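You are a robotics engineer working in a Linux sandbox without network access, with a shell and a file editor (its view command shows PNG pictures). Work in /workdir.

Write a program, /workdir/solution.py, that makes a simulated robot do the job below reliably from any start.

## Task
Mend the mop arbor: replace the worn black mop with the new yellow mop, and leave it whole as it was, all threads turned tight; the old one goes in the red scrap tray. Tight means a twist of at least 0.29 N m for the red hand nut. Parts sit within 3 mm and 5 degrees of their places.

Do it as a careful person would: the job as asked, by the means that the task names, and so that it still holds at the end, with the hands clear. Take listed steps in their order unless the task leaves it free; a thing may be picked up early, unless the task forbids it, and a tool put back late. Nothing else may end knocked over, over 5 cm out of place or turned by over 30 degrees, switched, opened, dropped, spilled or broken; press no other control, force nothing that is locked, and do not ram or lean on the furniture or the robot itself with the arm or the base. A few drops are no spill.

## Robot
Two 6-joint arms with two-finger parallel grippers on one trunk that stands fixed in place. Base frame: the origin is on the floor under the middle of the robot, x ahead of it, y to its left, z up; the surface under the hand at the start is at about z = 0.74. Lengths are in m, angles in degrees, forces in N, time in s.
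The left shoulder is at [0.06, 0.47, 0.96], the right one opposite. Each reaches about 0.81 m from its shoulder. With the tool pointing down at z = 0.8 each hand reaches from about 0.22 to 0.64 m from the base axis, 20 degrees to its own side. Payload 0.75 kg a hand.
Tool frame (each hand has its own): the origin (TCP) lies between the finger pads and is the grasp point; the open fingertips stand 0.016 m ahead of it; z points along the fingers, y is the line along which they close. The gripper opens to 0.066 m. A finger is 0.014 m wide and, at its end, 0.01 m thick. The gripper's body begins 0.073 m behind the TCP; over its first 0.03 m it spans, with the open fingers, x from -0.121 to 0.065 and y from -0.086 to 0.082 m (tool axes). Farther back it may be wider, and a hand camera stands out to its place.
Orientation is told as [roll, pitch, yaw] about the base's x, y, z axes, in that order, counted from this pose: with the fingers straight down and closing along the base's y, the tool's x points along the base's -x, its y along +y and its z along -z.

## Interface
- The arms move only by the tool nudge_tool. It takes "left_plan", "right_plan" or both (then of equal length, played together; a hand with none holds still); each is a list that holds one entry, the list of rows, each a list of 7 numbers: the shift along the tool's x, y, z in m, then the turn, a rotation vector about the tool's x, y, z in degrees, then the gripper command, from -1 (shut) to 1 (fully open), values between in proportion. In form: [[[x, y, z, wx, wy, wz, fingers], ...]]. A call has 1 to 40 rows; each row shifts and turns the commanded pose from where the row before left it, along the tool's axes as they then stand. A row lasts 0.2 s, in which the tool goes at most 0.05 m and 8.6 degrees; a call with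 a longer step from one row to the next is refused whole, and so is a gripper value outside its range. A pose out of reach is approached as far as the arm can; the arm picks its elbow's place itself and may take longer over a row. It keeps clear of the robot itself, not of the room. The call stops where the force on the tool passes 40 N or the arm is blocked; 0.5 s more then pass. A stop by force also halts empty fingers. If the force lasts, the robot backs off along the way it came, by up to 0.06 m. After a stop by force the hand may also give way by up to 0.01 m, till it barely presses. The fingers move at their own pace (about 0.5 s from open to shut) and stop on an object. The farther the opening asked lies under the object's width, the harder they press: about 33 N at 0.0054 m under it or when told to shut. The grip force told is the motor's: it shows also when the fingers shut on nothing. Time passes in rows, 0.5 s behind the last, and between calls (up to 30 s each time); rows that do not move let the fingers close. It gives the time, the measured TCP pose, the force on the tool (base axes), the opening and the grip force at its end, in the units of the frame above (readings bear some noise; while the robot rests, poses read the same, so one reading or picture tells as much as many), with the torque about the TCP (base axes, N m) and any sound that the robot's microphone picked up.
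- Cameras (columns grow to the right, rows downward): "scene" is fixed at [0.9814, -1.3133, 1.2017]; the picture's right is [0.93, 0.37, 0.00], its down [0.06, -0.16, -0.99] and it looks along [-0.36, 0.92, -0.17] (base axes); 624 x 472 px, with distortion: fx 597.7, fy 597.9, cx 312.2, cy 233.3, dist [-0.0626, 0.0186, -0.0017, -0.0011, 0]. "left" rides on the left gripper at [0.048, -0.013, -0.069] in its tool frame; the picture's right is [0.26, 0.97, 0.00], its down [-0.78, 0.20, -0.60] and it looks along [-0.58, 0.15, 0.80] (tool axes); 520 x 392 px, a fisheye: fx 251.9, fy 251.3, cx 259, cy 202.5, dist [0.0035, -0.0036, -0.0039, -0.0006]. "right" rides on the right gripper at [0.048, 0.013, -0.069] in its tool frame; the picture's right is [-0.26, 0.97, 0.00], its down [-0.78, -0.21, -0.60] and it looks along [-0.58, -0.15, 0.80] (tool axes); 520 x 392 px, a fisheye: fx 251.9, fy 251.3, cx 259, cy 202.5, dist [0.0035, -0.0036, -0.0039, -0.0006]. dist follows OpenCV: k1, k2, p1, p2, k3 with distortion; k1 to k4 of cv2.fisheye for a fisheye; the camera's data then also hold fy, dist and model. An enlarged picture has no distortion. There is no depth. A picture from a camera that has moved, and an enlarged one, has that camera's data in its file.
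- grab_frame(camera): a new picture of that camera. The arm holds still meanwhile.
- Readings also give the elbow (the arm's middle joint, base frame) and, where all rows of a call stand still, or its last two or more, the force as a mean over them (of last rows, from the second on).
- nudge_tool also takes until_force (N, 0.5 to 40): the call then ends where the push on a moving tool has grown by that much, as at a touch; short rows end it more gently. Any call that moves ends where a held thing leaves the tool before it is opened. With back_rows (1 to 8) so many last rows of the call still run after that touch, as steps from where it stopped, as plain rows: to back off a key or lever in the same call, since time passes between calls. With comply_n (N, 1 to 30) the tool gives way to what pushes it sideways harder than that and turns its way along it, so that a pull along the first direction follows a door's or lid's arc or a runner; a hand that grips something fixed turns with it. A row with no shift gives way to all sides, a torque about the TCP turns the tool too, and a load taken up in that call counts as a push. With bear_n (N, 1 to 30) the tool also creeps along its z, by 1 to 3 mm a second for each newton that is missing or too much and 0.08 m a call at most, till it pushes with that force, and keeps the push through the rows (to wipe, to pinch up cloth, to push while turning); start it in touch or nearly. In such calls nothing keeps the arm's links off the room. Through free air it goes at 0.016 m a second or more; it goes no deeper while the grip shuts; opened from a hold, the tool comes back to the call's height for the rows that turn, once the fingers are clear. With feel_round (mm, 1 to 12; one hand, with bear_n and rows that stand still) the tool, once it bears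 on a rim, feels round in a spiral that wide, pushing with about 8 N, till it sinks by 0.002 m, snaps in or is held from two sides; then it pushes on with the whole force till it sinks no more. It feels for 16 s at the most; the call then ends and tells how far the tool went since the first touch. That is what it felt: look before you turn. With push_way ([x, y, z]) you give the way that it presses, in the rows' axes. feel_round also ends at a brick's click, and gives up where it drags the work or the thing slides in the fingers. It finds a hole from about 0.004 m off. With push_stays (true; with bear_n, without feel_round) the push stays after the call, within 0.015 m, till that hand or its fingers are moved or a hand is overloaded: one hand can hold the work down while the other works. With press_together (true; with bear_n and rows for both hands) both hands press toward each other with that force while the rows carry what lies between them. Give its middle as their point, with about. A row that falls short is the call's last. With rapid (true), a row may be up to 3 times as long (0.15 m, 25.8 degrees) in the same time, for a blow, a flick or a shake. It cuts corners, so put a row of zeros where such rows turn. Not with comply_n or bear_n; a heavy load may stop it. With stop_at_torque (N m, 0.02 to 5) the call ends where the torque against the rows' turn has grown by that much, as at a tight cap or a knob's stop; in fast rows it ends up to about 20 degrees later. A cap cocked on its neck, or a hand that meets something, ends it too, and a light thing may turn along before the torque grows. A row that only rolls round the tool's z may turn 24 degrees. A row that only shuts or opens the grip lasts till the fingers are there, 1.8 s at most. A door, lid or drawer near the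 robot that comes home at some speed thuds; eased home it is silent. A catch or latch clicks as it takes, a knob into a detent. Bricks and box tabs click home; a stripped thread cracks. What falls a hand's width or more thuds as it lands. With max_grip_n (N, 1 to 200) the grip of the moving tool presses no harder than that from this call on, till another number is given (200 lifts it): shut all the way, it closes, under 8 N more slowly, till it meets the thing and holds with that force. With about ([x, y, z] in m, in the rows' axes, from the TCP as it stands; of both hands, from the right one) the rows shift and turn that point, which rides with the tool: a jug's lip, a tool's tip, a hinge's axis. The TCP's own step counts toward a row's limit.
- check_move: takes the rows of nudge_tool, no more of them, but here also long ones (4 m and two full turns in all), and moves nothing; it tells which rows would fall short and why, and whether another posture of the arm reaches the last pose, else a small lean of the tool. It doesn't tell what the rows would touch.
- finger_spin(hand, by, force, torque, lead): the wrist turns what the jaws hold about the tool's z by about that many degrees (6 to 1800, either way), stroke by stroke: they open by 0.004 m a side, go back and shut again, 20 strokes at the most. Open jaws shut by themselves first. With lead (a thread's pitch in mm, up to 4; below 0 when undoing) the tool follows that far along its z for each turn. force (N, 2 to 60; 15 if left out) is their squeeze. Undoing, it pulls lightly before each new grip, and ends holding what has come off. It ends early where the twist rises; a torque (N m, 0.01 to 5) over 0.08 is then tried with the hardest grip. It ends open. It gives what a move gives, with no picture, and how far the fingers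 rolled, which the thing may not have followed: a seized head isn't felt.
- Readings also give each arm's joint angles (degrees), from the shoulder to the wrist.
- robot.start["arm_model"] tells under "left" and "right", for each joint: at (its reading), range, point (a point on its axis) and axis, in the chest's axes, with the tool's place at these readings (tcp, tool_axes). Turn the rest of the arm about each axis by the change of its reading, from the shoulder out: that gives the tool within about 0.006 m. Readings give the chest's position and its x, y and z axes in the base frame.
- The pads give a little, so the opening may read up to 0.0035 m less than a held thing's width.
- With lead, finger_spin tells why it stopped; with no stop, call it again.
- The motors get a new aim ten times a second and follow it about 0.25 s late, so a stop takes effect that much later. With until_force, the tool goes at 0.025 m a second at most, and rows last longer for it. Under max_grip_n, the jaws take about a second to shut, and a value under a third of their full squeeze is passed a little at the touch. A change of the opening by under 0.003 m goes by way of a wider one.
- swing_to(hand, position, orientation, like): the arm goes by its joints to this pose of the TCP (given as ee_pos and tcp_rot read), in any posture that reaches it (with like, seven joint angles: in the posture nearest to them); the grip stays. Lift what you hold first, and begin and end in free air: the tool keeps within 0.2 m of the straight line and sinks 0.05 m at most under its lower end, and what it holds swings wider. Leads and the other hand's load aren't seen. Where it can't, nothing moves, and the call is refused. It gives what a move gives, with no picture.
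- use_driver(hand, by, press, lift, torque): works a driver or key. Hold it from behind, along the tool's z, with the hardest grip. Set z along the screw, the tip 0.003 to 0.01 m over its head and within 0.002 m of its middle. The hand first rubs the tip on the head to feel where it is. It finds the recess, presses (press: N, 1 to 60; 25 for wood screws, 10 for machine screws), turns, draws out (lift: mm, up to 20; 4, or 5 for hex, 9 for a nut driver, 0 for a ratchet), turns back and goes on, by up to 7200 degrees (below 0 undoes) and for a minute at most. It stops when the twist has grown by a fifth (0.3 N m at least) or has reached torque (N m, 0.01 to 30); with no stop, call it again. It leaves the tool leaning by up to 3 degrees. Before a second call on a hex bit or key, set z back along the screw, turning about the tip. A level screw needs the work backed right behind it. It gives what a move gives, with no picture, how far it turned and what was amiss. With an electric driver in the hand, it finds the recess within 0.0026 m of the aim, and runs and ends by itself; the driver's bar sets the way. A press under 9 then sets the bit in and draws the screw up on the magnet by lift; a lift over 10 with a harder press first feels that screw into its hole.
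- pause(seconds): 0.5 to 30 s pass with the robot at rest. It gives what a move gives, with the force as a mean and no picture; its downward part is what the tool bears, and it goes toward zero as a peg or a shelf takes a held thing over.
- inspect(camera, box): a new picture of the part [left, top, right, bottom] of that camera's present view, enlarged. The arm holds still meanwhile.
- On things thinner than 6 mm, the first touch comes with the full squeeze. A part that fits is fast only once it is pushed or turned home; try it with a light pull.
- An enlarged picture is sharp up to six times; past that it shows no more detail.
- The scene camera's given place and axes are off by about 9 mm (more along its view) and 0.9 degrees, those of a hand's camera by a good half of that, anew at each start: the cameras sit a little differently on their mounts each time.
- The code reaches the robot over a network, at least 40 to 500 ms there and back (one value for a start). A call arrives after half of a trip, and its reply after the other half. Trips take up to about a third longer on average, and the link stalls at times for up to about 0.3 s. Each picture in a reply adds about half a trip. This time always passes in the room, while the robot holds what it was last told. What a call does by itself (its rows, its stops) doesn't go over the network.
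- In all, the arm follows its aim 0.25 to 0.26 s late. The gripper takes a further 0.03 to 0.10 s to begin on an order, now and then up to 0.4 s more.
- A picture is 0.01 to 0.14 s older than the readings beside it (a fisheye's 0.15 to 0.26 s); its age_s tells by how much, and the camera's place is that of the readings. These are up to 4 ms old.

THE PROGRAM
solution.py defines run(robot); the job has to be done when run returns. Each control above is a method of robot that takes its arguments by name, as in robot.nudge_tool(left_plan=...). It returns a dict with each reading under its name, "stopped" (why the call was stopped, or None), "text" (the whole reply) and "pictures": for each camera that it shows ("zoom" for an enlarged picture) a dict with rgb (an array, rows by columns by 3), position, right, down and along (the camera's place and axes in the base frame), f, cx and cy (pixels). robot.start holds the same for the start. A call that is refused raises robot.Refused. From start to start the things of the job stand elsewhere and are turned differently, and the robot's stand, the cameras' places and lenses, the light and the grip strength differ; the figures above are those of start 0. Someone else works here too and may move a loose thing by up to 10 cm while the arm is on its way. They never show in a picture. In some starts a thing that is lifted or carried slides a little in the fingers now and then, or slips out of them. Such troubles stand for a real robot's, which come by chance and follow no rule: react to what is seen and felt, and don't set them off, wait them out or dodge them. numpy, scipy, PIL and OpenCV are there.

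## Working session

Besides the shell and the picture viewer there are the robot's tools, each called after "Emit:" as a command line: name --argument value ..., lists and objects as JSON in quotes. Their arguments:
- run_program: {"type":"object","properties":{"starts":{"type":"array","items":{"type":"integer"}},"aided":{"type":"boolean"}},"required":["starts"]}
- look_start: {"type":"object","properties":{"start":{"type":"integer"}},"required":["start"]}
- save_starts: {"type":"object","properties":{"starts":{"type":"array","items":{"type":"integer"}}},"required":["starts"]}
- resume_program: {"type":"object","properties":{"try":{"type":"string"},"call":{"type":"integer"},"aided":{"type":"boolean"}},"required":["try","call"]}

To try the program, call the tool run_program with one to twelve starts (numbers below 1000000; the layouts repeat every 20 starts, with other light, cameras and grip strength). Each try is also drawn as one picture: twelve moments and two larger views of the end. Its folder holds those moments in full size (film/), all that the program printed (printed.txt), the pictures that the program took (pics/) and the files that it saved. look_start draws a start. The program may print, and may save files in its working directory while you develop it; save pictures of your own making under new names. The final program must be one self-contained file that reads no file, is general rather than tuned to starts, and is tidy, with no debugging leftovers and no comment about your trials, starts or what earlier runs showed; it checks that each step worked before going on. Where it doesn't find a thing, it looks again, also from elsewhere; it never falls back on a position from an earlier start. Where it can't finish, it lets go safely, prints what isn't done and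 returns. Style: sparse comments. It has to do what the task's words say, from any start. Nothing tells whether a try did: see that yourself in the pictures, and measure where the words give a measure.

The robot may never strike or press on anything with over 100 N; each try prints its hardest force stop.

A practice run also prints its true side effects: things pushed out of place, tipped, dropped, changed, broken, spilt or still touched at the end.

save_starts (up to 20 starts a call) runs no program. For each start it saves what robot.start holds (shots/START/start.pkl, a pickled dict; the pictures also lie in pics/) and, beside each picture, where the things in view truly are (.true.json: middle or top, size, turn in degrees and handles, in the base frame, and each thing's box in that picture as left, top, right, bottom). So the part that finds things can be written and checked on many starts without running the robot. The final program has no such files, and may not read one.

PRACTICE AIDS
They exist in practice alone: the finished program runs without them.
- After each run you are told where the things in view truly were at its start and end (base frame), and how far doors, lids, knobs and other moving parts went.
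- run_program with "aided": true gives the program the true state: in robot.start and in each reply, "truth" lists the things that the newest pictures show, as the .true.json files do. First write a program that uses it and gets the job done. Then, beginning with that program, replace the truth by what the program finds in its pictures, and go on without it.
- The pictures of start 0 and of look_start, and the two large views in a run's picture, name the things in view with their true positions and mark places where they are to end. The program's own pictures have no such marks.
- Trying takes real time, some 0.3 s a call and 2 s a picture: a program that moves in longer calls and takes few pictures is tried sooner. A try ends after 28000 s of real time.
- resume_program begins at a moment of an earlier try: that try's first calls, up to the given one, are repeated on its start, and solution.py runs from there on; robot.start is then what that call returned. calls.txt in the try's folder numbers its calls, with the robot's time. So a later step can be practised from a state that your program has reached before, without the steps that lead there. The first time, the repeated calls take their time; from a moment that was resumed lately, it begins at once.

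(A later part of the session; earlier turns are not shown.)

```bash
cd /workdir/dev; cat p5_job.py | head -420
```

```text
def grip_place(part, pose, rot):
    """Where the TCP stands with the fingertips just over the part's shoulder, or round a part that lies on its rim."""
    foot, up, level = pose.foot, pose.up, part.grip_level
    if pose.upturned:
        foot, up, level = foot + part.height * up, -up, 0.002
    elif pose.toppled:
        return foot + part.waist * up - rot @ (PAD - 0.002 * Z)
    depth = max((PAD - corner) @ rot.T @ up for corner in FINGER[:2])
    return foot + (level + depth) * up - rot @ (PAD - part.aside * Y)


def upright_lean(up):
    """The hand's lean at which an axis, given in the tool's axes, points straight up."""
    return np.degrees(np.arctan2(-up[0], -up[2]))


class Job:
    def __init__(self, robot):
        self.robot = robot
        self.arm, self.other = Arm(robot, "left"), Arm(robot, "right")
        self.opening = FULL_GAP
        self.mount = np.zeros(6)
        self.white = None
        self.bench = None
        self.high = TABLE + SHAFT_TOP + 0.06
        self.part = self.held = None
        self.fallen = set()

    # Looking

    def look(self):
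        self.arm.rest()
        reply = self.robot.grab_frame(camera=self.arm.side)
        view = View(reply["pictures"][self.arm.side], self.arm)
        view.place(self.arm, self.arm.offsets, self.mount)
        view.mask()
        view.white = table_colour(view) if self.white is None else self.white
        note_view(view, reply)
        return view

    def look_from(self, place, z, roll=0.0, lean=0.0):
        """Looks from over a place, or from as near to it as the arm gets."""
        arm = self.arm
        way = np.asarray(place)[:2] - arm.shoulder[:2]
        rot = hand_axes(arm.yaw_at(place) + roll, lean)
        for reach in np.arange(max(norm(way), 0.25), 0.2, -0.02):
            pos = at(arm.shoulder[:2] + reach * unit(way), z)
            if arm.reaches(pos, rot):
                self.travel(pos, rot)
                return self.look()
        raise Trouble("a place to look from is out of reach")

    def lookouts(self):
        for place in ((0.38, 0.32), (0.40, 0.12), (0.36, 0.55), (0.52, 0.25), (0.28, 0.2)):
            yield self.look_from(place, 1.05, 0, -15)

    def see(self, view, part, guess, aside, rise, tilt):
        """The part's pose in a picture, sought round the guess."""
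        bench, hidden = self.bench, []
        if bench.on_shaft(guess) and part is not NUT and guess.foot[2] + part.height < bench.top[2] - 0.003:
            hidden = [bench.shaft(guess.foot[2] + part.height, 2)]
        if self.held is None and bench.on_shaft(guess) and guess.foot[2] < bench.top[2] - 0.008:
            guess, tilt = Pose(guess.foot, Z), 2
        view.mask(3, hidden)
        pose = locate(view, part, guess, aside, rise, tilt)
        if part is NUT and bench.on_shaft(pose) and self.held is None:
            # The nut's ring is too small to tell its distance, but its line of sight crosses the shaft.
            sight = pose.foot + part.height * Z - view.pos
            sight = sight / sight[2]
            pose.foot = pose.foot + sight * ((bench.axis - pose.foot[:2]) @ sight[:2]) / (sight[:2] @ sight[:2] + 0.02)
        note_pose(part, pose, guess)
        return pose

    def see_lying(self, view, part, guess, aside=0.015, rise=0.015, tilt=180):
        """The same for a small part that may have landed any way up."""
        view.mask(3, self.bench.lookalikes(part))
        pose = locate_by_colour(view, part, guess, aside, rise, tilt)
        if part is COLLAR and pose.upturned:
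            pose = replace(pose, foot=pose.foot + part.height * pose.up, up=-pose.up)
        pose = self.bench.settled(part, pose, view.pos)
        note_pose(part, pose, guess, 'colour')
        return pose

    def survey(self, attempt):
        """Looks round, calibrates the arm and its camera on the arbor and the new mop, and maps the table."""
        views, seen = [], {}
        for view in self.lookouts():
            views.append(view)
            for part, foot in ((NUT, TABLE + SEAT[NUT]), (YELLOW, TABLE)):
                place = spot(view, part, foot)
                if place is not None:
                    seen[part] = place
            if len(views) >= 3 and len(seen) == 2:
                break
        else:
            raise Trouble("the arbor and the new mop were not both found")
        arbor, new, swing = seen[NUT], seen[YELLOW], 12 * attempt
        views += [self.look_from(new, 1.0, swing, -10), self.look_from((arbor + new) / 2, 1.03, 50 + swing)]
        views += [self.look_from(arbor, z, roll + swing, lean) for z, roll, lean in ARBOR_VIEWS]
        self.arm.offsets, self.mount, table, axis, new = calibrate(self.arm, views)
        self.arm.read(self.arm.reply)
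        self.white = np.median([view.white for view in views[:5]], 0)
        self.bench = Bench(views, table, axis, new)
        self.high = table + SHAFT_TOP + 0.06
        note_keep(offsets=self.arm.offsets, mount=self.mount, table=table, axis=axis, new=new, start={k: v for k, v in self.robot.start.items() if k != 'pictures'})
        note_frame(self.bench)

    def examine(self, part, guess, aside=0.01, rise=0.006, tilt=6):
        """Looks at the guessed pose from just over it. Gives the part's pose, or None."""
        rot = self.grip_axes(part, guess)
        if rot is None:
            view = self.look_from(guess.foot, self.high)
        else:
            self.travel(grip_place(part, guess, rot) + 0.05 * Z, rot)
            view = self.look()
        pose = self.see(view, part, guess, aside, rise, tilt)
        if pose.share < 0.6 or not pose.good:
            wider = self.see(view, part, guess, 0.02, 0.015, 25)
            pose = wider if wider.good and wider.share > pose.share + 0.1 else pose
        if pose.share < 0.7 and part not in TUMBLING and not part.aside and not self.bench.on_shaft(guess):
            under = self.see(view, part.underside, guess, 0.02, 0.015, 25)
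            pose = replace(under, on_hub=True) if under.good and under.share > pose.share + 0.15 else pose
        return pose if pose.good and self.bench.bears(part, pose) else None

    def examine_sidelong(self, part, guess):
        """Looks at a small part from the side, which shows what way up it lies. Gives its pose, or None."""
        arm = self.arm
        for roll in (0, 80, -80, 130, -130):
            yaw = arm.yaw_at(guess.foot) + roll
            pos, rot = at(guess.foot - 0.15 * turn(Z * np.radians(yaw)) @ X, self.high), hand_axes(yaw, 15)
            if norm((pos - arm.shoulder)[:2]) > 0.22 and arm.reaches(pos, rot):
                self.travel(pos, rot)
                pose = self.see_lying(self.look(), part, guess)
                if pose.good and pose.toppled:
                    view = self.look_from(pose.foot, self.high - 0.02, 0, -15)
                    above = self.see_lying(view, part, pose, 0.008, 0.008, 10)
                    return above if above.good else pose
                if pose.good or pose.tint < 0.2:
                    return pose if pose.good else None
        return None

    def search(self, view, part):
        """The poses at which a picture seems to show the part, the likeliest first."""
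        bench = self.bench
        cloth = bench.levels(part, bench.axis + [0.05, 0]).max()

        def guesses(seek):
            return ([guess for guess in seek(view, part, bench.table) if bench.accessible(guess)]
                    + [guess for guess in seek(view, part, cloth) if bench.off_axis(guess) < 0.09])

        view.mask()
        poses = [self.see(view, part, guess, 0.012, 0.015, 25) for guess in guesses(candidates)]
        if part in TUMBLING:
            view.mask(3, bench.lookalikes(part))
            poses += [self.see_lying(view, part, guess) for guess in guesses(patches)]
        for z in np.arange(bench.seat(part)[2], bench.top[2] + 0.01, 0.02):
            poses.append(self.see(view, part, Pose(at(bench.axis, z), Z), 0.012, 0.015, 25))
        return sorted((pose for pose in poses if pose.good and bench.bears(part, pose)), key=lambda pose: -pose.share)

    def find(self, part):
        """Brings the open hand over the part and gives its pose."""
        bench = self.bench
        last = bench.places[part]
        near = (self.look_from(last.foot, 1.0, roll, -15) for roll in (0, 100, -100))
        elsewhere = (guess for view in chain(near, self.lookouts()) for guess in self.search(view, part)[:2])
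        for guess in chain([last], elsewhere):
            pose = None
            if part in TUMBLING and not bench.on_shaft(guess) and (part in self.fallen or guess is not last):
                pose = self.examine_sidelong(part, guess)
            if pose is not None and pose.toppled:
                self.fallen.add(part)
            elif pose is not None or not guess.toppled:
                pose = self.examine(part, pose or guess)
            if pose is not None:
                if not pose.toppled:
                    self.fallen.discard(part)
                bench.places[part] = pose
                return pose
        raise Trouble(f"the {part.name} was not found")

    def find_tray(self):
        bench = self.bench
        near = [] if bench.tray is None else [bench.tray[0]]
        for view in chain((self.look_from(place, 1.0) for place in near), self.lookouts()):
            tray = find_tray([view], bench.table)
            if tray is not None:
                bench.tray = tray
                return
        raise Trouble("the scrap tray was not found")

    # Moving

    def aloft(self, place, rot):
        """The hand's axes at the safe height over a place: those given, or with less lean. None if out of reach."""
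        lean = angle(rot[:, 2], -Z)
        for limit in (lean, 28, 15, 0):
            eased = turn(unit(np.cross(Z, rot[:, 2])) * np.radians(max(0, lean - limit))) @ rot
            if self.arm.reaches(at(place, max(place[2], self.high)), eased):
                return eased
        return None

    def approachable(self, pos, rot):
        return self.arm.reaches(pos, rot) and self.arm.reaches(pos + 0.1 * Z, rot) and self.aloft(pos, rot) is not None

    def climb(self, pos, rot):
        """Goes straight up or down; the lean changes only well above the table."""
        arm = self.arm
        level = self.bench.table + 0.12 if self.bench else TABLE
        if angle(rot[:, 2], arm.rot[:, 2]) > 8 and (pos[2] - level) * (arm.pos[2] - level) < 0:
            arm.move(at(pos, level), rot if pos[2] < level else None, 0.02)
        arm.move(pos, rot, 0.02)

    def rise(self):
        arm = self.arm
        if arm.pos[2] < self.high - 0.015:
            rot = self.aloft(arm.pos, arm.rot)
            self.climb(at(arm.pos, self.high), arm.rot if rot is None else rot)

    def travel(self, pos, rot):
        """Goes to a pose, by way of the safe height unless it is nearly there."""
        arm = self.arm
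        if norm((pos - arm.pos)[:2]) > 0.02 or norm(turn_of(rot @ arm.rot.T)) > 0.2:
            over, eased = at(pos, max(pos[2], self.high)), self.aloft(pos, rot)
            if eased is None:
                raise OutOfReach("a pose is out of reach")
            self.rise()
            rolls = np.array([arm.roll_at(arm.pos, arm.rot), arm.roll_at(over, eased)])
            try:
                if abs(rolls[1] - rolls[0] + arm.yaw_at(over) - arm.yaw_at(arm.pos)) > 150:
                    raise OutOfReach("the wrist has to go the long way round")
                arm.move(over, eased, 0.03)
            except OutOfReach:
                between = at(arm.shoulder[:2] + 0.38 * unit((arm.pos + pos - 2 * arm.shoulder)[:2]), self.high)
                arm.move(between, hand_axes(arm.yaw_at(between) + rolls.mean()), 0.03)
                arm.move(over, eased, 0.03)
        if norm(pos - arm.pos) > 0.01 or norm(turn_of(rot @ arm.rot.T)) > 0.04:
            self.climb(pos, rot)

    def grip_axes(self, part, pose):
        """The way of holding the hand that keeps it clearest of everything else, or None."""
        arm, bench = self.arm, self.bench
        natural = arm.yaw_at(pose.foot)
        if bench.on_shaft(pose):
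            return hand_axes(natural, BLACK_LEAN if part is BLACK else 0)
        obstacles = bench.obstacles(part)
        obstacles = obstacles[obstacles[:, 2] > outline(part, pose)[:, 2].min() + 0.002]
        options = []
        for roll, lean in product(range(-150, 151, 10), GRIP_LEANS):
            rot = hand_axes(natural + roll, lean)
            pos, up = grip_place(part, pose, rot), rot.T @ pose.up
            along, across = upright_lean(up), abs(np.degrees(np.arcsin(up[1])))
            if pose.toppled:
                cost = max(0, abs(along - np.clip(along, *LEAN_RANGE)) - 15) / 8
                cost += abs(lean) / 100 + max(0, across - 5) / 2
            else:
                cost = abs(along - BLACK_LEAN * (part is BLACK)) / 15 + max(0, across - 3) / 3
                cost += 2 * (along < SHAFT_LEAN_RANGE[0] + 4) + 50 * (abs(along) > 33)
            if pos[2] - overhang(rot) > bench.table + 0.004 and across < 25:
                room = clearance(obstacles, pos, rot)
                options.append((cost + abs(roll) / 100 + 400 * max(0, 0.012 - room), room, pos, rot))
        for _, room, pos, rot in sorted(options, key=lambda option: option[0]):
            if room > -0.004 and self.approachable(pos, rot):
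                note('  grip axes', round(arm.roll_at(pos, rot)), round(upright_lean(rot[2])), room)
                return rot
        return None

    def held_pose(self):
        return Pose(self.arm.pos + self.arm.rot @ self.held.foot, self.arm.rot @ self.held.up)

    def hold(self, part, pose):
        """Notes how the part lies in the fingers, which centre it between them."""
        arm = self.arm
        self.part = part
        foot = arm.rot.T @ (pose.foot - arm.pos) * [1, 0, 1] - part.aside * Y
        self.held = Pose(foot, unit(arm.rot.T @ pose.up * [1, 0, 1]))

    def gripping(self):
        return self.held is not None and -0.005 < self.arm.gap - self.part.grip_width < 0.003

    def check_grip(self):
        if not self.gripping():
            raise Trouble(f"the {self.part.name} has slipped")

    def check_held(self):
        """Measures anew how the part lies in the fingers, and gives its pose."""
        arm, part = self.arm, self.part
        view = self.look()
        self.check_grip()
        if abs(self.held_lean()) > 40:
            return self.held_pose()
        pose = self.see(view, part, self.held_pose(), 0.006, 0.005, 8)
        if pose.share < 0.6 or not pose.good:
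            wider = self.see(view, part, self.held_pose(), 0.012, 0.01, 35)
            pose = wider if wider.good and wider.share > pose.share + 0.1 else pose
        if not pose.good:
            raise Trouble(f"the {part.name} is not seen in the fingers")
        self.held = Pose(arm.rot.T @ (pose.foot - arm.pos), unit(arm.rot.T @ pose.up * [1, 0, 1]))
        note('  held', self.held.foot * 1000, self.held_lean())
        return pose

    def held_lean(self):
        return upright_lean(self.held.up)

    def level_axes(self, place, roll=0.0, more=0.0):
        """The hand's axes over a place at which the held part is level, or leans by so much more."""
        return hand_axes(self.arm.yaw_at(place) + roll, np.clip(self.held_lean(), *LEAN_RANGE) + more)

    def tool_place(self, foot, rot):
        return foot - rot @ self.held.foot

    def release(self):
        arm, bench = self.arm, self.bench
        if self.held is not None:
            pose = self.held_pose()
            if not self.gripping():
                level = bench.levels(self.part, pose.foot[:2]).max()
                pose.foot[2] = min(pose.foot[2], level + self.part.height * pose.toppled)
            if not self.gripping() or pose.tilt > 15:
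                self.fallen.add(self.part)
            bench.places[self.part] = pose
        self.part = self.held = None
        arm.grip(self.opening)
        if arm.gap < self.opening - 0.004:
            arm.rest(4)

    def open_to(self, opening):
        if opening != self.opening:
            self.opening = opening
            self.release()

    def close_on(self, part, pose):
        arm = self.arm
        arm.grip(0, max_grip_n=60)
        self.hold(part, pose)
        if not self.gripping():
            arm.rest(4)
        note_arm(arm, 'gripped')
        if not self.gripping():
            raise Trouble(f"the fingers did not close on the {part.name}")

    def reach_for(self, part, pose, rot):
        """Lowers the open fingers round the part, and makes sure by sight that it is between them."""
        arm = self.arm
        self.travel(grip_place(part, pose, rot) + 0.05 * Z, rot)
        if part.aside:
            self.open_to(min(FULL_GAP, part.grip_width + 0.009))
        if pose.toppled:
            arm.glide(grip_place(part, pose, rot), rot)
            arm.settle(grip_place(part, pose, rot), rot, within=0.0015, tries=3)
            note_arm(arm, 'down blind ' + str(((grip_place(part, pose, rot) - arm.pos) * 1000).round(1)))
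            return pose
        for _ in range(3):
            if part.aside:
                arm.glide(grip_place(part, pose, rot) + 0.013 * Z, rot)
                arm.settle(grip_place(part, pose, rot) + 0.011 * Z, rot, tries=4)
            arm.glide(grip_place(part, pose, rot), rot)
            pose = self.see(self.look(), part, pose, 0.007, 0.004, 5)
            if not pose.good:
                raise Trouble(f"the {part.name} is not where it was")
            miss = grip_place(part, pose, arm.rot) - arm.pos
            note_arm(arm, 'down ' + str((miss * 1000).round(1)))
            along, across = abs(miss @ np.c_[np.cross(rot[:, 1], Z), rot[:, 1]])
            if along < 0.0025 and across < 0.0035 and miss[2] > -0.0018:
                return pose
            arm.move(arm.pos + 0.012 * Z, rot, 0.006)
        raise Trouble(f"the fingers did not get round the {part.name}")

    def slide(self, height):
        """Slides the held part's foot along the shaft to that height; where it sticks, eases and twists it."""
        arm, bench = self.arm, self.bench
        way = np.sign(height - self.held_pose().foot[2])
        rot, stride, stuck = hand_axes(arm.yaw_at(bench.axis) + arm.wrist, self.held_lean()), 0.006, 0
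        while (height - self.held_pose().foot[2]) * way > 0.0015:
            foot = self.held_pose().foot
            step = way * min(stride, abs(height - foot[2]) + 0.001)
            aim = at((foot[:2] + 2 * bench.axis) / 3, foot[2] + step)
            arm.move(self.tool_place(aim, rot), rot, 0.004, free_below=13)
            gone = (self.held_pose().foot[2] - foot[2]) * way
            note_arm(arm, 'slide %.1f of %.1f %s' % (gone * 1000, step * 1000, ((self.held_pose().foot[:2] - bench.axis) * 1000).round(1)))
            self.check_grip()
            if way < 0 and self.held_pose().foot[2] < height + 0.003:
                return
            if gone > abs(step) / 3:
                stride = 0.012
                continue
            stuck, stride = stuck + 1, 0.008
            if stuck > 5:
                raise Trouble(f"the {self.part.name} sticks on the shaft")
            if stuck > 1:
                arm.press(arm.pos - way * 0.002 * Z, rot)
                self.check_held()
                rot = hand_axes(arm.yaw_at(bench.axis) + arm.wrist + 10 * (-1) ** stuck, self.held_lean())

    def take(self, part, pose):
        """Grips the part and lifts it clear."""
        arm, bench = self.arm, self.bench
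        if part is NUT and bench.on_shaft(pose):
            self.unscrew(pose)
        else:
            rot = self.grip_axes(part, pose)
            if rot is None:
                raise Trouble(f"the hand cannot get at the {part.name}")
            pose = self.reach_for(part, pose, rot)
            self.close_on(part, pose)
        if bench.on_shaft(pose):
            self.slide(bench.top[2] + 0.004)
            arm.move(arm.pos + 0.022 * Z, None, 0.012)
            return
        under = BROWN.radius + part.radius + 0.012 - bench.off_axis(pose)
        if under > 0 and pose.foot[2] < bench.seat(BROWN)[2]:
            arm.move(arm.pos + 0.006 * Z, rot, 0.004)
            arm.move(arm.pos + at(under * unit(pose.foot[:2] - bench.axis), 0), rot, 0.006)
        arm.move(arm.pos + 0.025 * Z, rot, 0.008)
        under = STAND_EDGE[0] + part.radius + 0.02 - self.held_pose().foot[0]
        if under > 0.002:
            arm.move(arm.pos + 0.012 * Z, rot, 0.008)
            arm.move(arm.pos + under * X, rot, 0.01)
        self.check_held()

    def resting_place(self, place, rot):
```

```bash
cd /workdir/dev; sed -n 420,790p p5_job.py
```

```text
    def resting_place(self, place, rot):
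        """Where the TCP stands when the held part touches down at a place, or the hand is as low as it may go."""
        points = outline(self.part, Pose(rot @ self.held.foot, rot @ self.held.up))
        pos = place - at(points.mean(0), points[:, 2].min())
        return at(pos, max(pos[2], self.bench.table + overhang(rot) + 0.006))

    def set_down(self, place):
        """Lowers the held part, as upright as the hand can hold it, till it bears on the place, and lets go."""
        arm = self.arm
        obstacles, options = self.bench.obstacles(self.part), []
        askew = not -30 < self.held_lean() < 40
        leans = -np.sign(self.held_lean()) * np.arange(0, 31, 6) if askew else (0, 5, 10, 15)
        for more, roll in product(leans, ROLLS):
            rot = self.level_axes(place, roll, more)
            pos = self.resting_place(place, rot)
            if self.approachable(pos, rot):
                cramped = max(0, 0.016 - clearance(obstacles, pos, rot))
                options.append((abs(roll) / 100 + abs(more) / (8 if askew else 1) + 400 * cramped, roll, more))
        if not options:
            raise Trouble(f"the place for the {self.part.name} is out of reach")
        _, roll, more = min(options)
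        note('  set down', min(options), self.held_lean())
        rot = self.level_axes(place, roll, more)
        self.travel(self.resting_place(place, rot) + 0.05 * Z, rot)
        with suppress(Trouble):
            self.check_held()
        self.check_grip()
        rot = self.level_axes(place, roll, more)
        pos = self.resting_place(place, rot)
        arm.glide(pos + 0.005 * Z, rot)
        arm.press(pos - 0.001 * Z, rot)
        note_arm(arm, 'placed ' + str(((arm.pos - pos) * 1000).round(1)))
        self.release()

    def shaft_axes(self):
        if not SHAFT_LEAN_RANGE[0] < self.held_lean() < SHAFT_LEAN_RANGE[1]:
            raise Trouble(f"the {self.part.name} needs a straighter grip")
        return self.level_axes(self.bench.axis)

    def put_on_shaft(self):
        """Threads the held part onto the shaft and lowers it as far as the hand can follow."""
        arm, bench, part = self.arm, self.bench, self.part
        rot = self.shaft_axes()
        self.travel(self.tool_place(bench.top + 0.028 * Z, rot), rot)
        self.check_held()
        for shift in (0 * X, 0 * X, X, -X, Y, -Y):
            rot, aim = self.shaft_axes(), bench.top + 0.0015 * shift
            arm.glide(self.tool_place(aim + 0.007 * Z, rot), rot)
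            arm.settle(self.tool_place(aim + 0.005 * Z, rot), rot, self.held.foot, 0.001, 0.003, 4)
            note_arm(arm, 'over shaft ' + str(((self.held_pose().foot - bench.top) * 1000).round(1)))
            arm.press(self.tool_place(aim - 0.007 * Z, rot), rot)
            pose = self.check_held()
            note_arm(arm, 'entered ' + str(((pose.foot - bench.top) * 1000).round(1)) + ' %.1f' % pose.tilt)
            if pose.foot[2] < bench.top[2] - 0.003 and bench.off_axis(pose) < 0.003 and pose.tilt < 7:
                break
            arm.move(arm.pos + 0.024 * Z, rot, 0.006)
            self.check_held()
        else:
            raise Trouble(f"the {part.name} does not go onto the shaft")
        self.slide(self.lowest())
        self.release()
        bench.places[part] = Pose(bench.seat(part) + THREAD_LENGTH * (part is NUT) * Z, Z)

    def lowest(self):
        """How far down the shaft the held part can be taken before it seats or the palm meets the shaft."""
        lean = np.radians(abs(self.held_lean()))
        depth = (self.held.foot[2] + PALM - 0.006) / np.cos(lean) - 0.01 * np.tan(lean)
        return max(self.bench.seat(self.part)[2] + THREAD_LENGTH * (self.part is NUT), self.bench.top[2] - depth)

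    def let_go(self):
        """After a mishap: puts down whatever is still held, and raises the open hand."""
        for _ in range(3):
            with suppress(Trouble):
                if self.gripping() and self.bench.on_shaft(self.held_pose()):
                    self.slide(self.lowest())
                elif self.gripping():
                    self.set_down(self.tray_middle() if self.part is BLACK else self.spot_for(self.part))
                break
        for _ in range(3):
            with suppress(Trouble):
                self.release()
                self.rise()
                self.open_to(FULL_GAP)
                return

    # Turning a part over

    def find_other_hand(self, pos, rot):
        """Brings the other hand to a pose under the camera. Gives how far it truly is from where it is read."""
        other, way = self.other, rot[:, 2]
        self.travel(pos + 0.065 * Z - 0.01 * way, hand_axes(other.yaw_at(pos)))
        other.move(pos, rot)
        other.settle(pos, rot, within=0.002, tries=3)
        views = []
        for gap in (0, FULL_GAP):
            other.grip(gap)
            other.rest(2)
            views.append(self.look())
        shut, opened = (view.smooth.max(2) + 10 for view in views)
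        sights = fingertips(views[1], opened / shut, other.pos, other.rot, other.gap)
        error = views[1].pos + midway(sights, other.gap * other.rot[:, 1]) - other.pos - other.rot @ FINGER_CORNER
        note('other', error * 1000, sights @ other.rot, other.pos - pos, np.degrees(other.joints))
        if norm(error) > 0.035:
            raise Trouble("the other hand is not seen where it should be")
        return error

    def pass_over(self, edge, rot, error):
        """Holds the part's rim out to the other hand, which takes it."""
        arm, other, part, way = self.arm, self.other, self.part, rot[:, 2]
        foot = edge + error + (TIP + part.solids[1][1] + max(0.004, part.radius - 0.055)) * way - part.waist * Z
        for height in (0.02, 0.0):
            axes = hand_axes(other.yaw_at(edge), self.held_lean())
            self.travel(self.tool_place(foot + height * Z, axes), axes)
            self.check_held()
        arm.settle(self.tool_place(foot, axes), axes, self.held.foot, 0.0015, 0.001)
        other.grip(0.04)
        for back in (0.045, 0.0):
            other.move(edge - back * way, rot, 0.015)
            other.settle(edge - back * way, rot, within=0.0015, height=0.001, tries=5)
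        note_arm(other, 'other in ' + str(((other.pos - edge) * 1000).round(1)) + str(((self.held_pose().foot - foot) * 1000).round(1)))
        note_look(self)
        self.check_grip()
        other.grip(0)
        other.rest(2)
        note_arm(other, 'other shut')
        note_look(self)
        if other.gap < 0.001:
            raise Trouble(f"the other hand did not close on the {part.name}")
        pose = self.held_pose()
        self.release()
        arm.move(arm.pos + 0.012 * Z, None, 0.004)
        arm.move(arm.pos + (part.radius + 0.01) * Z, None, 0.02)
        self.open_to(FULL_GAP)
        return pose

    def take_back(self, part, pose):
        """Takes the part out of the other hand."""
        rot = hand_axes(self.other.yaw_at(pose.foot))
        for _ in range(3):
            with suppress(Trouble):
                self.travel(grip_place(part, pose, rot) + 0.05 * Z, rot)
                seen = self.see(self.look(), part, pose, 0.012, 0.008, 15)
                self.close_on(part, self.reach_for(part, seen if seen.good else pose, rot))
                return
            self.release()
        raise Trouble(f"the {part.name} was not handed back")

    def turn_over(self, before, after, pose):
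        """Fetches the part; the other hand takes it by the rim, rolls it over and hands it back."""
        other, bench, parked = self.other, self.bench, self.other.joints
        yaw = other.yaw_at(bench.axis)
        level, edge = hand_axes(yaw, 90), at(bench.axis, bench.table + HANDOVER_HEIGHT)
        rolled = {roll: level @ turn(np.radians(roll) * Z) for roll in (165, 90, 0, -90)}
        waiting = edge - 0.22 * level[:, 2]
        other.swing(other.inverse(waiting, rolled[90], np.radians([yaw, 0, 40, 0, -50, 90])))
        try:
            other.move(waiting, rolled[165])
            error = self.find_other_hand(edge, rolled[165])
            other.move(waiting, rolled[165])
            other.move(waiting, rolled[90])
            pose = self.examine(before, pose)
            if pose is None:
                raise Trouble(f"the {before.name} is not where it was")
            self.take(before, pose)
            pose = self.pass_over(edge, rolled[90], error)
            for roll in (0, -90):
                other.move(edge, rolled[roll])
            other.settle(edge, rolled[-90], within=0.002, tries=3)
            note_arm(other, 'rolled')
            self.take_back(after, Pose(pose.foot + (before.waist - after.waist) * Z, Z))
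        finally:
            other.grip(0.04)
            other.rest(2)
            other.move(waiting)
            other.swing(parked)
        self.check_held()

    # The nut's thread

    def grip_nut(self, height, roll):
        """Rolls the open hand back and grips the nut on the shaft."""
        arm = self.arm
        self.release()
        pose, rot = Pose(at(self.bench.axis, height), Z), hand_axes(arm.yaw_at(self.bench.axis) + roll)
        arm.roll(arm.wrist - roll)
        arm.settle(grip_place(NUT, pose, rot), rot, within=0.0013, tries=4)
        self.close_on(NUT, pose)

    def unscrew(self, pose):
        arm, seat = self.arm, self.bench.seat(NUT)[2]
        height = max(self.reach_for(NUT, pose, self.grip_axes(NUT, pose)).foot[2], seat)
        for stroke in range(10):
            self.grip_nut(height, -150)
            if height < seat + THREAD_LENGTH - 0.001 or stroke > 0:
                arm.roll(arm.wrist - 150, PITCH)
                height = min(height + PITCH * 300 / 360, seat + THREAD_LENGTH)
            if height > seat + THREAD_LENGTH - 0.0015:
                self.hold(NUT, Pose(at(self.bench.axis, height), Z))
                before = arm.pos
                arm.press(before + 0.007 * Z)
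                note_arm(arm, 'pulled %.1f' % ((arm.pos[2] - before[2]) * 1000))
                if arm.pos[2] - before[2] > 0.0025:
                    return
        raise Trouble("the nut does not come off")

    def screw_down(self, pose):
        """Turns the nut down, then tightens it by the wrist's twist less its friction."""
        arm, seat = self.arm, self.bench.seat(NUT)[2]
        height = max(self.reach_for(NUT, pose, self.grip_axes(NUT, pose)).foot[2], seat)
        frictions = []
        for stroke in range(10):
            self.grip_nut(height, 150)
            if stroke == 0:
                arm.press(arm.pos - 0.0015 * Z)
            try:
                arm.roll(300, PITCH, 12 if height > seat + 0.003 else 6, stop_at_torque=0.25)
            except Stopped as stop:
                if "torque" in str(stop):
                    break
                raise
            note_arm(arm, 'turned %.2f' % arm.twist)
            frictions.append(arm.twist)
            height = max(height - PITCH * 300 / 360, seat)
        else:
            raise Trouble("the nut does not take the thread")
        note_arm(arm, 'stop %.2f' % arm.twist)
        pose = self.check_held()
        if pose.foot[2] > seat + 0.003:
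            arm.roll(arm.wrist - 150, PITCH)
            raise Trouble("the nut binds before it is down")
        friction = np.clip(np.median(frictions), 0.05, 0.25) if frictions else 0.17
        for _ in range(30):
            if arm.twist - friction > TIGHTENING:
                note_arm(arm, 'tight %.2f %.2f' % (arm.twist, friction))
                return
            if arm.wrist < -160:
                self.grip_nut(seat, 0)
            arm.roll(2)
            note_arm(arm, 'more %.2f' % arm.twist)
        raise Trouble("the nut does not get tight")

    # The job

    def retry(self, action, times=6):
        stops = 0
        for attempt in range(times):
            try:
                if action(attempt) is not False:
                    return
            except Trouble as trouble:
                note('TROUBLE', trouble, self.arm.reply['time'], self.arm.pos)
                self.let_go()
                stops += isinstance(trouble, Stopped)
                if attempt == times - 1 or stops == 4:
                    raise
        raise Trouble("a part does not stay where it is put")

    def spot_for(self, part):
        """A place for the part that leaves room for those still to come off."""
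        bench = self.bench
        stacked = {other for other, pose in bench.places.items() if bench.on_shaft(pose)}
        waiting = [other for other in PARKED if other is not part and {other, BLACK} <= stacked]
        for parts in ([part] + waiting, [part]):
            spots = bench.spots(parts, self.arm)
            if part in spots:
                return at(spots[part], bench.table)
        if part is BLUE and WHITE not in stacked:
            return bench.places[WHITE].foot + WHITE.height * Z
        if part not in stacked and bench.off_axis(bench.places[part]) > BROWN.radius + part.radius:
            return at(bench.places[part].foot, bench.table)
        raise Trouble(f"there is no room for the {part.name}")

    def choose_spot(self, part):
        place = self.spot_for(part)
        for _ in range(3):
            self.bench.update_free(self.look_from(place, 0.99, 0, -15), place[:2])
            before, place = place, self.spot_for(part)
            if norm(place - before) < 0.04:
                break
        note('spot', part.name, place)
        return place

    def bring(self, part, choose, deliver, arrived, aim=None):
        """Chooses a place, fetches the part and delivers it, again and again till it is seen to have arrived."""
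        def step(attempt):
            nonlocal aim
            note('==', part.name, attempt, self.arm.reply['time'])
            if aim is not None and arrived(self.find(part), aim):
                return True
            aim = choose()
            pose = self.find(part)
            if pose.on_hub:
                self.turn_over(part.underside, part, pose)
            else:
                self.take(part, pose)
            deliver(aim)
            return False

        self.retry(step, 12)

    def park(self, part):
        def arrived(pose, place):
            return norm(pose.foot - place) < 0.03 and abs(pose.foot[2] - place[2]) < 0.005 and pose.tilt < 8

        self.bring(part, lambda: self.choose_spot(part), self.set_down, arrived)

    def tray_middle(self):
        if self.held is None:
            self.find_tray()
        return at(self.bench.tray[0], self.bench.table + TRAY_FLOOR)

    def scrap(self, aim=None):
        def arrived(pose, floor):
            if pose.foot[2] > floor[2] + 0.008 or pose.tilt > 8:
                return False
            self.find_tray()
            return self.bench.beyond_tray(pose.foot[:2]) < 0.01 - BLACK.radius

        self.bring(BLACK, self.tray_middle, self.set_down, arrived, aim)

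    def fit(self, part, aim=None):
        def arrived(pose, seat):
            over = pose.foot[2] - seat[2] - THREAD_LENGTH * (part is NUT)
            return self.bench.off_axis(pose) < 0.004 and over < 0.0035 and pose.tilt < 7

        self.bring(part, lambda: self.bench.seat(part), lambda _: self.put_on_shaft(), arrived, aim)
        if part is not NUT:
            self.bench.places[part] = Pose(self.bench.seat(part), Z)

    def fasten(self, attempt):
        seat = self.bench.seat(NUT)
        if attempt > 0:
            self.fit(NUT, seat)
        self.screw_down(self.bench.places[NUT])
        self.release()
        self.bench.places[NUT] = Pose(seat, Z)
        if norm(self.find(NUT).foot - seat) > 0.003:
            raise Trouble("the nut is not down on the collar")

    def steps(self):
        yield "look the bench over", lambda: self.retry(self.survey, 3)
        for part in PARKED:
            yield f"take off the {part.name}", lambda part=part: self.park(part)
        yield "put the black mop in the scrap tray", self.scrap
        for part in (YELLOW,) + PARKED[::-1]:
            yield f"put on the {part.name}", lambda part=part: self.fit(part)
        yield "tighten the nut", lambda: self.retry(self.fasten, 4)
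        yield "see that the black mop is still in the tray", lambda: self.scrap(self.bench.places[BLACK].foot)


def run(robot):
    job = Job(robot)
    with suppress(Trouble):
        job.other.move(at(job.other.shoulder[:2] + [0.27, 0.17], 1.08), hand_axes(30), 0.035)
    note_job(job)
    if TEST: return note_test(job)
    steps = list(job.steps())
    for index, (_, step) in enumerate(steps):
        try:
            step()
        except Trouble as trouble:
            job.let_go()
            print(f"Stopped: {trouble}. Not done: {'; '.join(name for name, _ in steps[index:])}.")
            return
    job.let_go()
    print("The yellow mop is on, the nut is tight and the black mop is in the scrap tray.")
```

```bash
cd /workdir/dev; cat p2_view.py
```

```text
class View:
    """A picture of the hand camera, with the arm's joint angles when it was taken."""

    def __init__(self, picture, arm):
        self.rgb, self.joints, self.gap = picture["rgb"], arm.joints.copy(), arm.gap
        self.focal = np.array([picture["f"], picture["fy"]])
        self.middle = np.array([picture["cx"], picture["cy"]])
        self.fisheye = picture["dist"]
        axes = np.stack([picture["right"], picture["down"], picture["along"]], 1)
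        self.mount_pos = arm.read_rot.T @ (picture["position"] - arm.read_pos)
        self.mount_rot = arm.read_rot.T @ Rotation.from_matrix(axes).as_matrix()
        self.white = None
        self.prepare()

    def prepare(self):
        self.smooth = cv2.GaussianBlur(self.rgb.astype(np.float32), (0, 0), 0.7)
        light = np.log(self.smooth + 20)
        dx, dy = cv2.Sobel(light, -1, 1, 0), cv2.Sobel(light, -1, 0, 1)
        strength = (dx * dx + dy * dy).sum(2) + 0.3
        self.edges = np.dstack([(dx * dx - dy * dy).sum(2) / strength, 2 * (dx * dy).sum(2) / strength])

    def place(self, arm, offsets, mount):
        self.tool_pos, self.tool_rot, _ = arm.forward(self.joints + offsets)
        self.pos = self.tool_pos + self.tool_rot @ (self.mount_pos + mount[:3])
        self.rot = self.tool_rot @ turn(mount[3:]) @ self.mount_rot

    def mask(self, margin=3, hidden=()):
        """Marks the pixels that show neither a finger, the lens's border nor the hull of the hidden points."""
        clear = np.zeros(self.rgb.shape[:2], np.float32)
        clear[2:-2, 2:-2] = 1
        rows, columns = np.indices(clear.shape)
        clear[np.hypot(columns - self.middle[0], rows - self.middle[1]) > 0.485 * clear.shape[1]] = 0
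        finger = FINGER + self.gap / 2 * Y
        for corners in chain(((finger * [1, side, 1]) @ self.tool_rot.T + self.tool_pos for side in (1, -1)), hidden):
            edges = np.linspace(corners[:, None], corners[None, :], 6)
            cv2.fillConvexPoly(clear, cv2.convexHull(self.project(edges.reshape(-1, 3)).astype(np.int32)), 0)
        self.clear = cv2.erode(clear, np.ones((2 * margin + 1, 2 * margin + 1)))

    def bend(self, theta):
        square = theta * theta
        k1, k2, k3, k4 = self.fisheye
        return theta * (1 + square * (k1 + square * (k2 + square * (k3 + square * k4))))

    def project(self, points):
        local = (points - self.pos) @ self.rot
        aside = np.hypot(local[..., 0], local[..., 1]) + 1e-9
        theta = np.minimum(np.arctan2(aside, local[..., 2]), 1.5)
        return local[..., :2] * (self.bend(theta) / aside)[..., None] * self.focal + self.middle

    def sight(self, pixels):
        """Directions in the camera's own axes."""
        flat = (pixels - self.middle) / self.focal
        theta = bent = np.minimum(norm(flat), 1.3)
        for _ in range(5):
            theta = theta + bent - self.bend(theta)
        return np.concatenate([unit(flat) * np.sin(theta)[..., None], np.cos(theta)[..., None]], -1)

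    def sample(self, pixels, image=None):
        pixels = pixels.astype(np.float32)
        return (cv2.remap(self.smooth if image is None else image, pixels, None, cv2.INTER_LINEAR),
                cv2.remap(self.clear, pixels, None, cv2.INTER_LINEAR) > 0.99)

    def from_above(self, grid, z):
        """The picture laid out on a level plane, and which of its cells are seen."""
        return self.sample(self.project(np.dstack([grid, np.full(grid.shape[:2], z)])))


def make_grid(low, high, cell):
    return np.stack(np.meshgrid(np.arange(low[0], high[0], cell), np.arange(low[1], high[1], cell), indexing="ij"), -1)


def table_colour(view):
    rgb, seen = view.from_above(make_grid(*WORK_AREA, 0.006), TABLE)
    rgb = rgb[seen]
    rgb = rgb[(rgb.min(1) > 0.7 * rgb.max(1)) & (rgb.min(1) > 60)]
    return np.median(rgb, 0) if len(rgb) > 50 else np.full(3, 160.0)


def colour_share(rgb, colour):
    """How well each pixel has that colour, from 0 to 1. The table's colour is (1, 1, 1)."""
    r, g, b = np.moveaxis(rgb + 0.02, -1, 0)
    top, low = np.maximum(np.maximum(r, g), b), np.minimum(np.minimum(r, g), b)

    def over(value, limit, width):
        return np.clip((value - limit) / width + 0.5, 0, 1)

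    if colour == "red":
        return over(1 - g / r, 0.25, 0.2) * over(b / g, 0.68, 0.2) * over(r, 0.3, 0.1)
    if colour == "yellow":
        return over(1 - b / g, 0.35, 0.2) * over(g / r, 0.7, 0.08) * over(r, 0.5, 0.2)
    if colour == "brass":
        return over(1 - b / g, 0.2, 0.2) * over(g / r, 0.55, 0.1) * over(r / g, 0.97, 0.05)
    if colour == "brown":
        return over(1 - b / g, 0.3, 0.2) * over(r / g, 1.4, 0.15) * over(r, 0.25, 0.1)
    if colour == "blue":
        return over(1 - r / b, 0.35, 0.2) * over(b, 0.3, 0.1)
    if colour == "black":
        return over(-top, -0.4, 0.15) * over(low / top, 0.5, 0.2)
    grey, bluish = over(low / top, 0.7, 0.15), over(b / r, 1.03, 0.03)
    return grey * (1 - bluish) * over(low, 0.6, 0.2) if colour == "white" else grey * bluish


def ring_kernel(inner, outer, cell):
    reach = int(outer / cell) + 2
    offsets = np.stack(np.mgrid[-reach:reach + 1, -reach:reach + 1], -1) * cell
    r = norm(offsets)
    kernel = np.clip(np.minimum(r - inner, outer - r) / cell + 0.5, 0, 1)
    return (kernel / kernel.sum()).astype(np.float32), np.arctan2(offsets[..., 1], offsets[..., 0]).astype(np.float32)


def spread(image, kernel):
    return cv2.filter2D(image.astype(np.float32), -1, kernel, borderType=cv2.BORDER_CONSTANT)


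def colour_map(view, part, grid, foot):
    """How much each cell looks like the middle of a ring of the part's colour."""
    cell = grid[1, 0, 0] - grid[0, 0, 0]
    inner, outer, level = part.band
    rgb, seen = view.from_above(grid, foot + level)
    share = colour_share(rgb / view.white, part.colour) * seen

    def mean(low, high, least):
        kernel = ring_kernel(low, high, cell)[0]
        return spread(share, kernel) / np.maximum(spread(seen, kernel), least)

    score = mean(inner, outer, 0.6)
    if part.colour not in ("white", "steel"):
        score -= 2 * mean(part.radius * 1.25, part.radius * 1.25 + 0.012, 0.2) + mean(-1, inner * 0.5, 0.2)
    return score


def rim_map(view, part, grid, foot):
    """How much each cell looks like the middle of the part's rims."""
    cell = grid[1, 0, 0] - grid[0, 0, 0]
    score = 0
    for radius, level, _ in part.rims:
        rgb, seen = view.from_above(grid, foot + level)
        seen = cv2.erode(seen.astype(np.float32), np.ones((3, 3)))
        rgb = np.log(rgb + 20)
        dx, dy = cv2.Sobel(rgb, -1, 0, 1), cv2.Sobel(rgb, -1, 1, 0)
        strength = (dx * dx + dy * dy).sum(2) + 0.25
        kernel, way = ring_kernel(radius - cell, radius + cell, cell)
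        along = spread(seen * (dx * dx - dy * dy).sum(2) / strength, kernel * np.cos(2 * way))
        across = spread(seen * 2 * (dx * dy).sum(2) / strength, kernel * np.sin(2 * way))
        score = score + (along + across) / np.maximum(spread(seen, kernel), 0.5)
    return score / len(part.rims)


def ring(up, count):
    """Directions all round one axis, or round each of several."""
    turns = np.linspace(0, 2 * np.pi, count, endpoint=False)[:, None]
    first = unit(np.cross([0.01, 1.0, 0.0], up))
    return np.cos(turns) * first[..., None, :] + np.sin(turns) * np.cross(up, first)[..., None, :]


def rim_pixels(view, foot, up, rim, count):
    """The outline of a rim in the picture: its pixels, their normals and their heights on the part."""
    radius, top, bottom = rim
    out, foot, up = ring(up, count), foot[..., None, :], up[..., None, :]
    level = np.where((out * (view.pos - foot)).sum(-1) > radius, bottom, top)
    points = foot + radius * out + level[..., None] * up
    pixels = view.project(points)
    tangent = unit(view.project(points + 1e-4 * np.roll(out, -count // 4, -2)) - pixels)
    return pixels, tangent[..., ::-1] * [1, -1], level


def rim_support(view, part, feet, ups, blur):
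    """For each of many poses, how well the picture's edges run along the part's rims."""
    edges, score = cv2.GaussianBlur(view.edges, (0, 0), blur), 0
    for rim in part.rims:
        pixels, normals, _ = rim_pixels(view, feet, ups, rim, 28)
        found, seen = view.sample(pixels, edges)
        x, y = normals[..., 0], normals[..., 1]
        along = found[..., 0] * (x * x - y * y) + found[..., 1] * 2 * x * y
        score = score + (seen * along).sum(1) / (seen.sum(1) + 6)
    return score / len(part.rims)


def rim_edges(view, part, foot, up, reach):
    """The edges near the part's rims: sight lines, each with its rim's radius and height. Also how many were sought."""
    found, total = [], 0
    width = np.clip(reach * view.focal[0] / norm(foot - view.pos), 2.0, 14.0)
    steps = np.arange(-width - 1, width + 1.01, 0.5)
    for rim in part.rims:
        pixels, normals, level = rim_pixels(view, foot, up, rim, 72)
        profile, seen = view.sample(pixels[:, None] + steps[:, None] * normals[:, None])
        slope = norm(profile[:, 2:] - profile[:, :-2])
        peak = slope[:, 1:-1].argmax(1) + 1
        before, top, after = (slope[np.arange(len(peak)), peak + i] for i in (-1, 0, 1))
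        shift = steps[peak + 1] + 0.25 * (before - after) / np.minimum(before - 2 * top + after, -1e-3)
        good = seen.all(1) & (top > 2.5) & (top >= before) & (top >= after)
        total += seen.all(1).sum()
        sight = view.sight(pixels + shift[:, None] * normals)
        found.append(np.c_[sight, np.full(len(level), rim[0]), level][good])
    return np.vstack(found), total


def rim_misses(view, edges, foot, up):
    """How far each sight line passes from its rim, in pixels."""
    lines = edges[:, :3] @ view.rot.T
    fall = lines @ up
    far = ((foot - view.pos) @ up + edges[:, 4]) / fall
    out = view.pos + far[:, None] * lines - foot - edges[:, 4:5] * up
    slant = np.hypot(1, (unit(out) * lines).sum(1) / fall)
    return (norm(out) - edges[:, 3]) / (far * slant) * view.focal[0]


def tint(view, part, shares, feet, ups):
    """For each of many poses, how much of the part's top has its colour."""
    inner, outer, level = part.band
    radii = np.tile(np.linspace(inner, outer, 5)[1:-1], 12)[:, None]
    found, seen = view.sample(view.project(feet[:, None] + radii * ring(ups, 36) + level * ups[:, None]), shares)
    return (found * seen).sum(1) / np.maximum(seen.sum(1), 6)


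@dataclass
class Pose:
    """Where a part is. Share and tint say how much of its rims and its colour a picture showed there."""
    foot: np.ndarray
    up: np.ndarray
    share: float = 0.0
    tint: float = 1.0
    on_hub: bool = False

    @property
    def good(self):
        return self.share > 0.42 and self.tint > 0.4

    @property
    def tilt(self):
        return angle(self.up, Z)

    @property
    def toppled(self):
        return self.tilt > 55

    @property
    def upturned(self):
        return self.tilt > 140


def outline(part, pose):
    """Points round the edges of the part's solids."""
    out = ring(pose.up, 36)
    return np.vstack([pose.foot + level * pose.up + radius * out
                      for _, radius, *levels in part.solids for level in levels])


def fit_part(view, part, foot, up=Z, reach=0.003, rise=0.002, tilt=1e-4):
    """Fits the part's rims to the picture; rise and tilt say how far its height and axis may be off."""
    basis = np.vstack([ring(up, 4)[:2], up])

    def pose(x):
        axis = unit(up + tilt * x[3:] @ basis[:2])
        return foot + part.height * (up - axis) + (x[:3] * [0.01, 0.01, rise]) @ basis, axis

    x = np.zeros(5)
    for width in sorted({reach, max(reach / 2, 0.0008), 0.0008, 0.0005}, reverse=True):
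        edges, total = rim_edges(view, part, *pose(x), width)
        if len(edges) < 12:
            return Pose(foot, up)
        x = least_squares(lambda v: np.r_[rim_misses(view, edges, *pose(v)), np.repeat(v, 8) * 0.25], x,
                          loss="cauchy", f_scale=0.5 if width < reach else 1.5, max_nfev=25).x
    limit = max(0.8, 0.0004 * view.focal[0] / norm(foot - view.pos))
    count = (abs(rim_misses(view, edges, *pose(x))) < limit).sum()
    return Pose(*pose(x), count / max(total, 30 * len(part.rims)))


def locate(view, part, guess, aside, rise, tilt, count=1200):
    """Searches round a guessed pose. The limits are in metres and degrees."""
    random = np.random.default_rng(0)
    basis = np.vstack([ring(guess.up, 4)[:2], guess.up])
    top = guess.foot + part.height * guess.up
    sight = unit(top - view.pos)
    # Height is sought along the line of sight, where it changes the picture least.
    ways = np.vstack([basis[:2], sight / min(sight @ guess.up, -0.3)])
    limits = np.array([aside, aside, rise, np.radians(tilt), np.radians(tilt)])

    def poses(x):
        ups = unit(guess.up + x[..., 3:] @ basis[:2])
        return top + x[..., :3] @ ways - part.height * ups, ups

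    shares = colour_share(view.smooth / view.white, part.colour).astype(np.float32)
    if part.colour in ("white", "steel"):
        # Glare hides the difference between the two.
        shares[view.smooth.max(2) > 250] = 0.5
    pixel = norm(top - view.pos) / view.focal[0]
    x = random.uniform(-1, 1, (2 * count, 5)) * limits
    x[:count // 2] *= 0.35
    for blur, scatter in ((2.2, 0.22), (1.5, 0.12), (1.0, 0.06), (0.7, 0.03), (0.5, 0)):
        score = rim_support(view, part, *poses(x), blur) + 0.3 * tint(view, part, shares, *poses(x))
        score -= 0.01 * ((x / limits) ** 2).sum(1)
        best = x[np.argsort(-score)[:24]]
        jitter = scatter * limits
        jitter[:2] = np.minimum(jitter[:2], blur * pixel)
        x = np.repeat(best, count // 48, 0) + random.normal(size=(count // 48 * 24, 5)) * jitter
    fits = [fit_part(view, part, *poses(start), reach, rise / 2, np.radians(tilt) / 2)
            for start, reach in ((best[0], 0.001), (np.zeros(5), 0.0015))]
    for fit in fits:
        fit.tint = tint(view, part, shares, fit.foot[None], fit.up[None])[0]
    return fits[1] if fits[1].good and fits[1].share > fits[0].share + 0.1 else fits[0]


def covered(part, eye, sights, feet, ups):
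    """For many poses, the solid that each sight line meets first, or -1 where it meets none."""
    eye, sights, ups = (np.float32(v) for v in (eye - feet, sights, ups))
    height, climb = (eye * ups).sum(1)[:, None], ups @ sights.T + 1e-7
    a, b, c = 1.00001 - climb ** 2, eye @ sights.T - height * climb, norm(eye)[:, None] ** 2 - height ** 2
    nearest, first = np.full_like(a, np.inf), np.full(a.shape, -1, np.int8)
    for index, (_, radius, bottom, top) in enumerate(part.solids):
        root = np.sqrt(np.maximum(b * b - a * (c - radius ** 2), 0))
        faces = (bottom - height) / climb, (top - height) / climb
        enter = np.maximum(np.minimum(*faces), (-b - root) / a)
        met = enter < np.minimum(np.minimum(np.maximum(*faces), (root - b) / a), nearest)
        nearest[met], first[met] = enter[met], index
    ends = np.array([-height / climb, (part.height - height) / climb])
    first[(a * ends ** 2 + 2 * b * ends + c < BORE ** 2).all(0)] = -1
    return first


def locate_by_colour(view, part, guess, aside, rise, tilt, count=480):
    """Like locate, for a part that may lie any way up: matches its solids to the patches of their colours."""
    random = np.random.default_rng(0)
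    middle = guess.foot + part.waist * guess.up
    sight = unit(middle - view.pos)
    basis = np.vstack([ring(sight, 4)[:2], sight])
    reach = part.radius + aside + 0.004
    points = middle + make_grid((-reach, -reach), (reach, reach), reach / 24) @ basis[:2]
    rgb, seen = view.sample(view.project(points))
    sights = unit(points - view.pos)[seen]
    brightened = 3 * rgb[seen] / view.white
    shares = np.array([colour_share(brightened, solid[0]) for solid in part.solids])

    def scores(shifts, ups):
        first = covered(part, view.pos, sights, middle + shifts @ basis - part.waist * ups, ups)
        areas = np.array([(first == index).sum(1) for index in range(len(shares))]) + 1.0
        hits = np.array([(first == index) @ share for index, share in enumerate(shares)]) + 0.5
        filled = hits / areas
        return 2 * hits[0] / (areas[0] + shares[0].sum() + 10) - 0.2 * (1 - filled[1:]).sum(0), filled[0]

    limits = np.array([aside, aside, rise])
    shifts = random.uniform(-0.6, 0.6, (2 * count, 3)) * limits
    ups = unit(guess.up + np.radians(tilt) / 2 * random.normal(size=(2 * count, 3)))
    for scatter in (0.3, 0.2, 0.12, 0.07, 0.04, 0.02):
        # Poses with the top towards the camera and away from it look alike, so the best of both kinds are kept.
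        order = np.argsort(-scores(shifts, ups)[0])
        facing = (ups @ sight)[order] < 0
        best = np.resize(np.r_[order[facing][:8], order[~facing][:8]], count)
        jitter = scatter * random.normal(size=(2, count, 3))
        shifts = np.clip(shifts[best] + jitter[0] * [0.008, 0.008, rise], -limits, limits)
        ups = unit(ups[best] + jitter[1] * min(1.0, np.radians(2 * tilt)))
    match, filled = scores(shifts, ups)
    best = match.argmax()
    return Pose(middle + shifts[best] @ basis - part.waist * ups[best], ups[best], 2 * match[best] - 1, filled[best])


def patches(view, part, level):
    """Where on a level the picture has a patch of the part's colour and about its size."""
    grid = make_grid(*WORK_AREA, 0.002)
    rgb, seen = view.from_above(grid, level + part.height)
    mask = seen & (colour_share(rgb / view.white, part.colour) > 0.5)
    _, _, stats, middles = cv2.connectedComponentsWithStats(mask.astype(np.uint8))
    size = stats[:, cv2.CC_STAT_AREA] * 0.002 ** 2 / (np.pi * part.radius ** 2)
    return [Pose(at(grid[0, 0] + 0.002 * middle[::-1], level), Z) for middle in middles[(size > 0.12) & (size < 3)]]


def candidates(view, part, level):
    """The places on a level that look most like the part."""
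    grid = make_grid(*WORK_AREA, 0.002)
    score, found = rim_map(view, part, grid, level) + colour_map(view, part, grid, level), []
    for _ in range(4):
        place = grid[np.unravel_index(score.argmax(), score.shape)]
        found.append(Pose(at(place, level), Z))
        score[norm(grid - place) < 0.03] = -9
    return found
```

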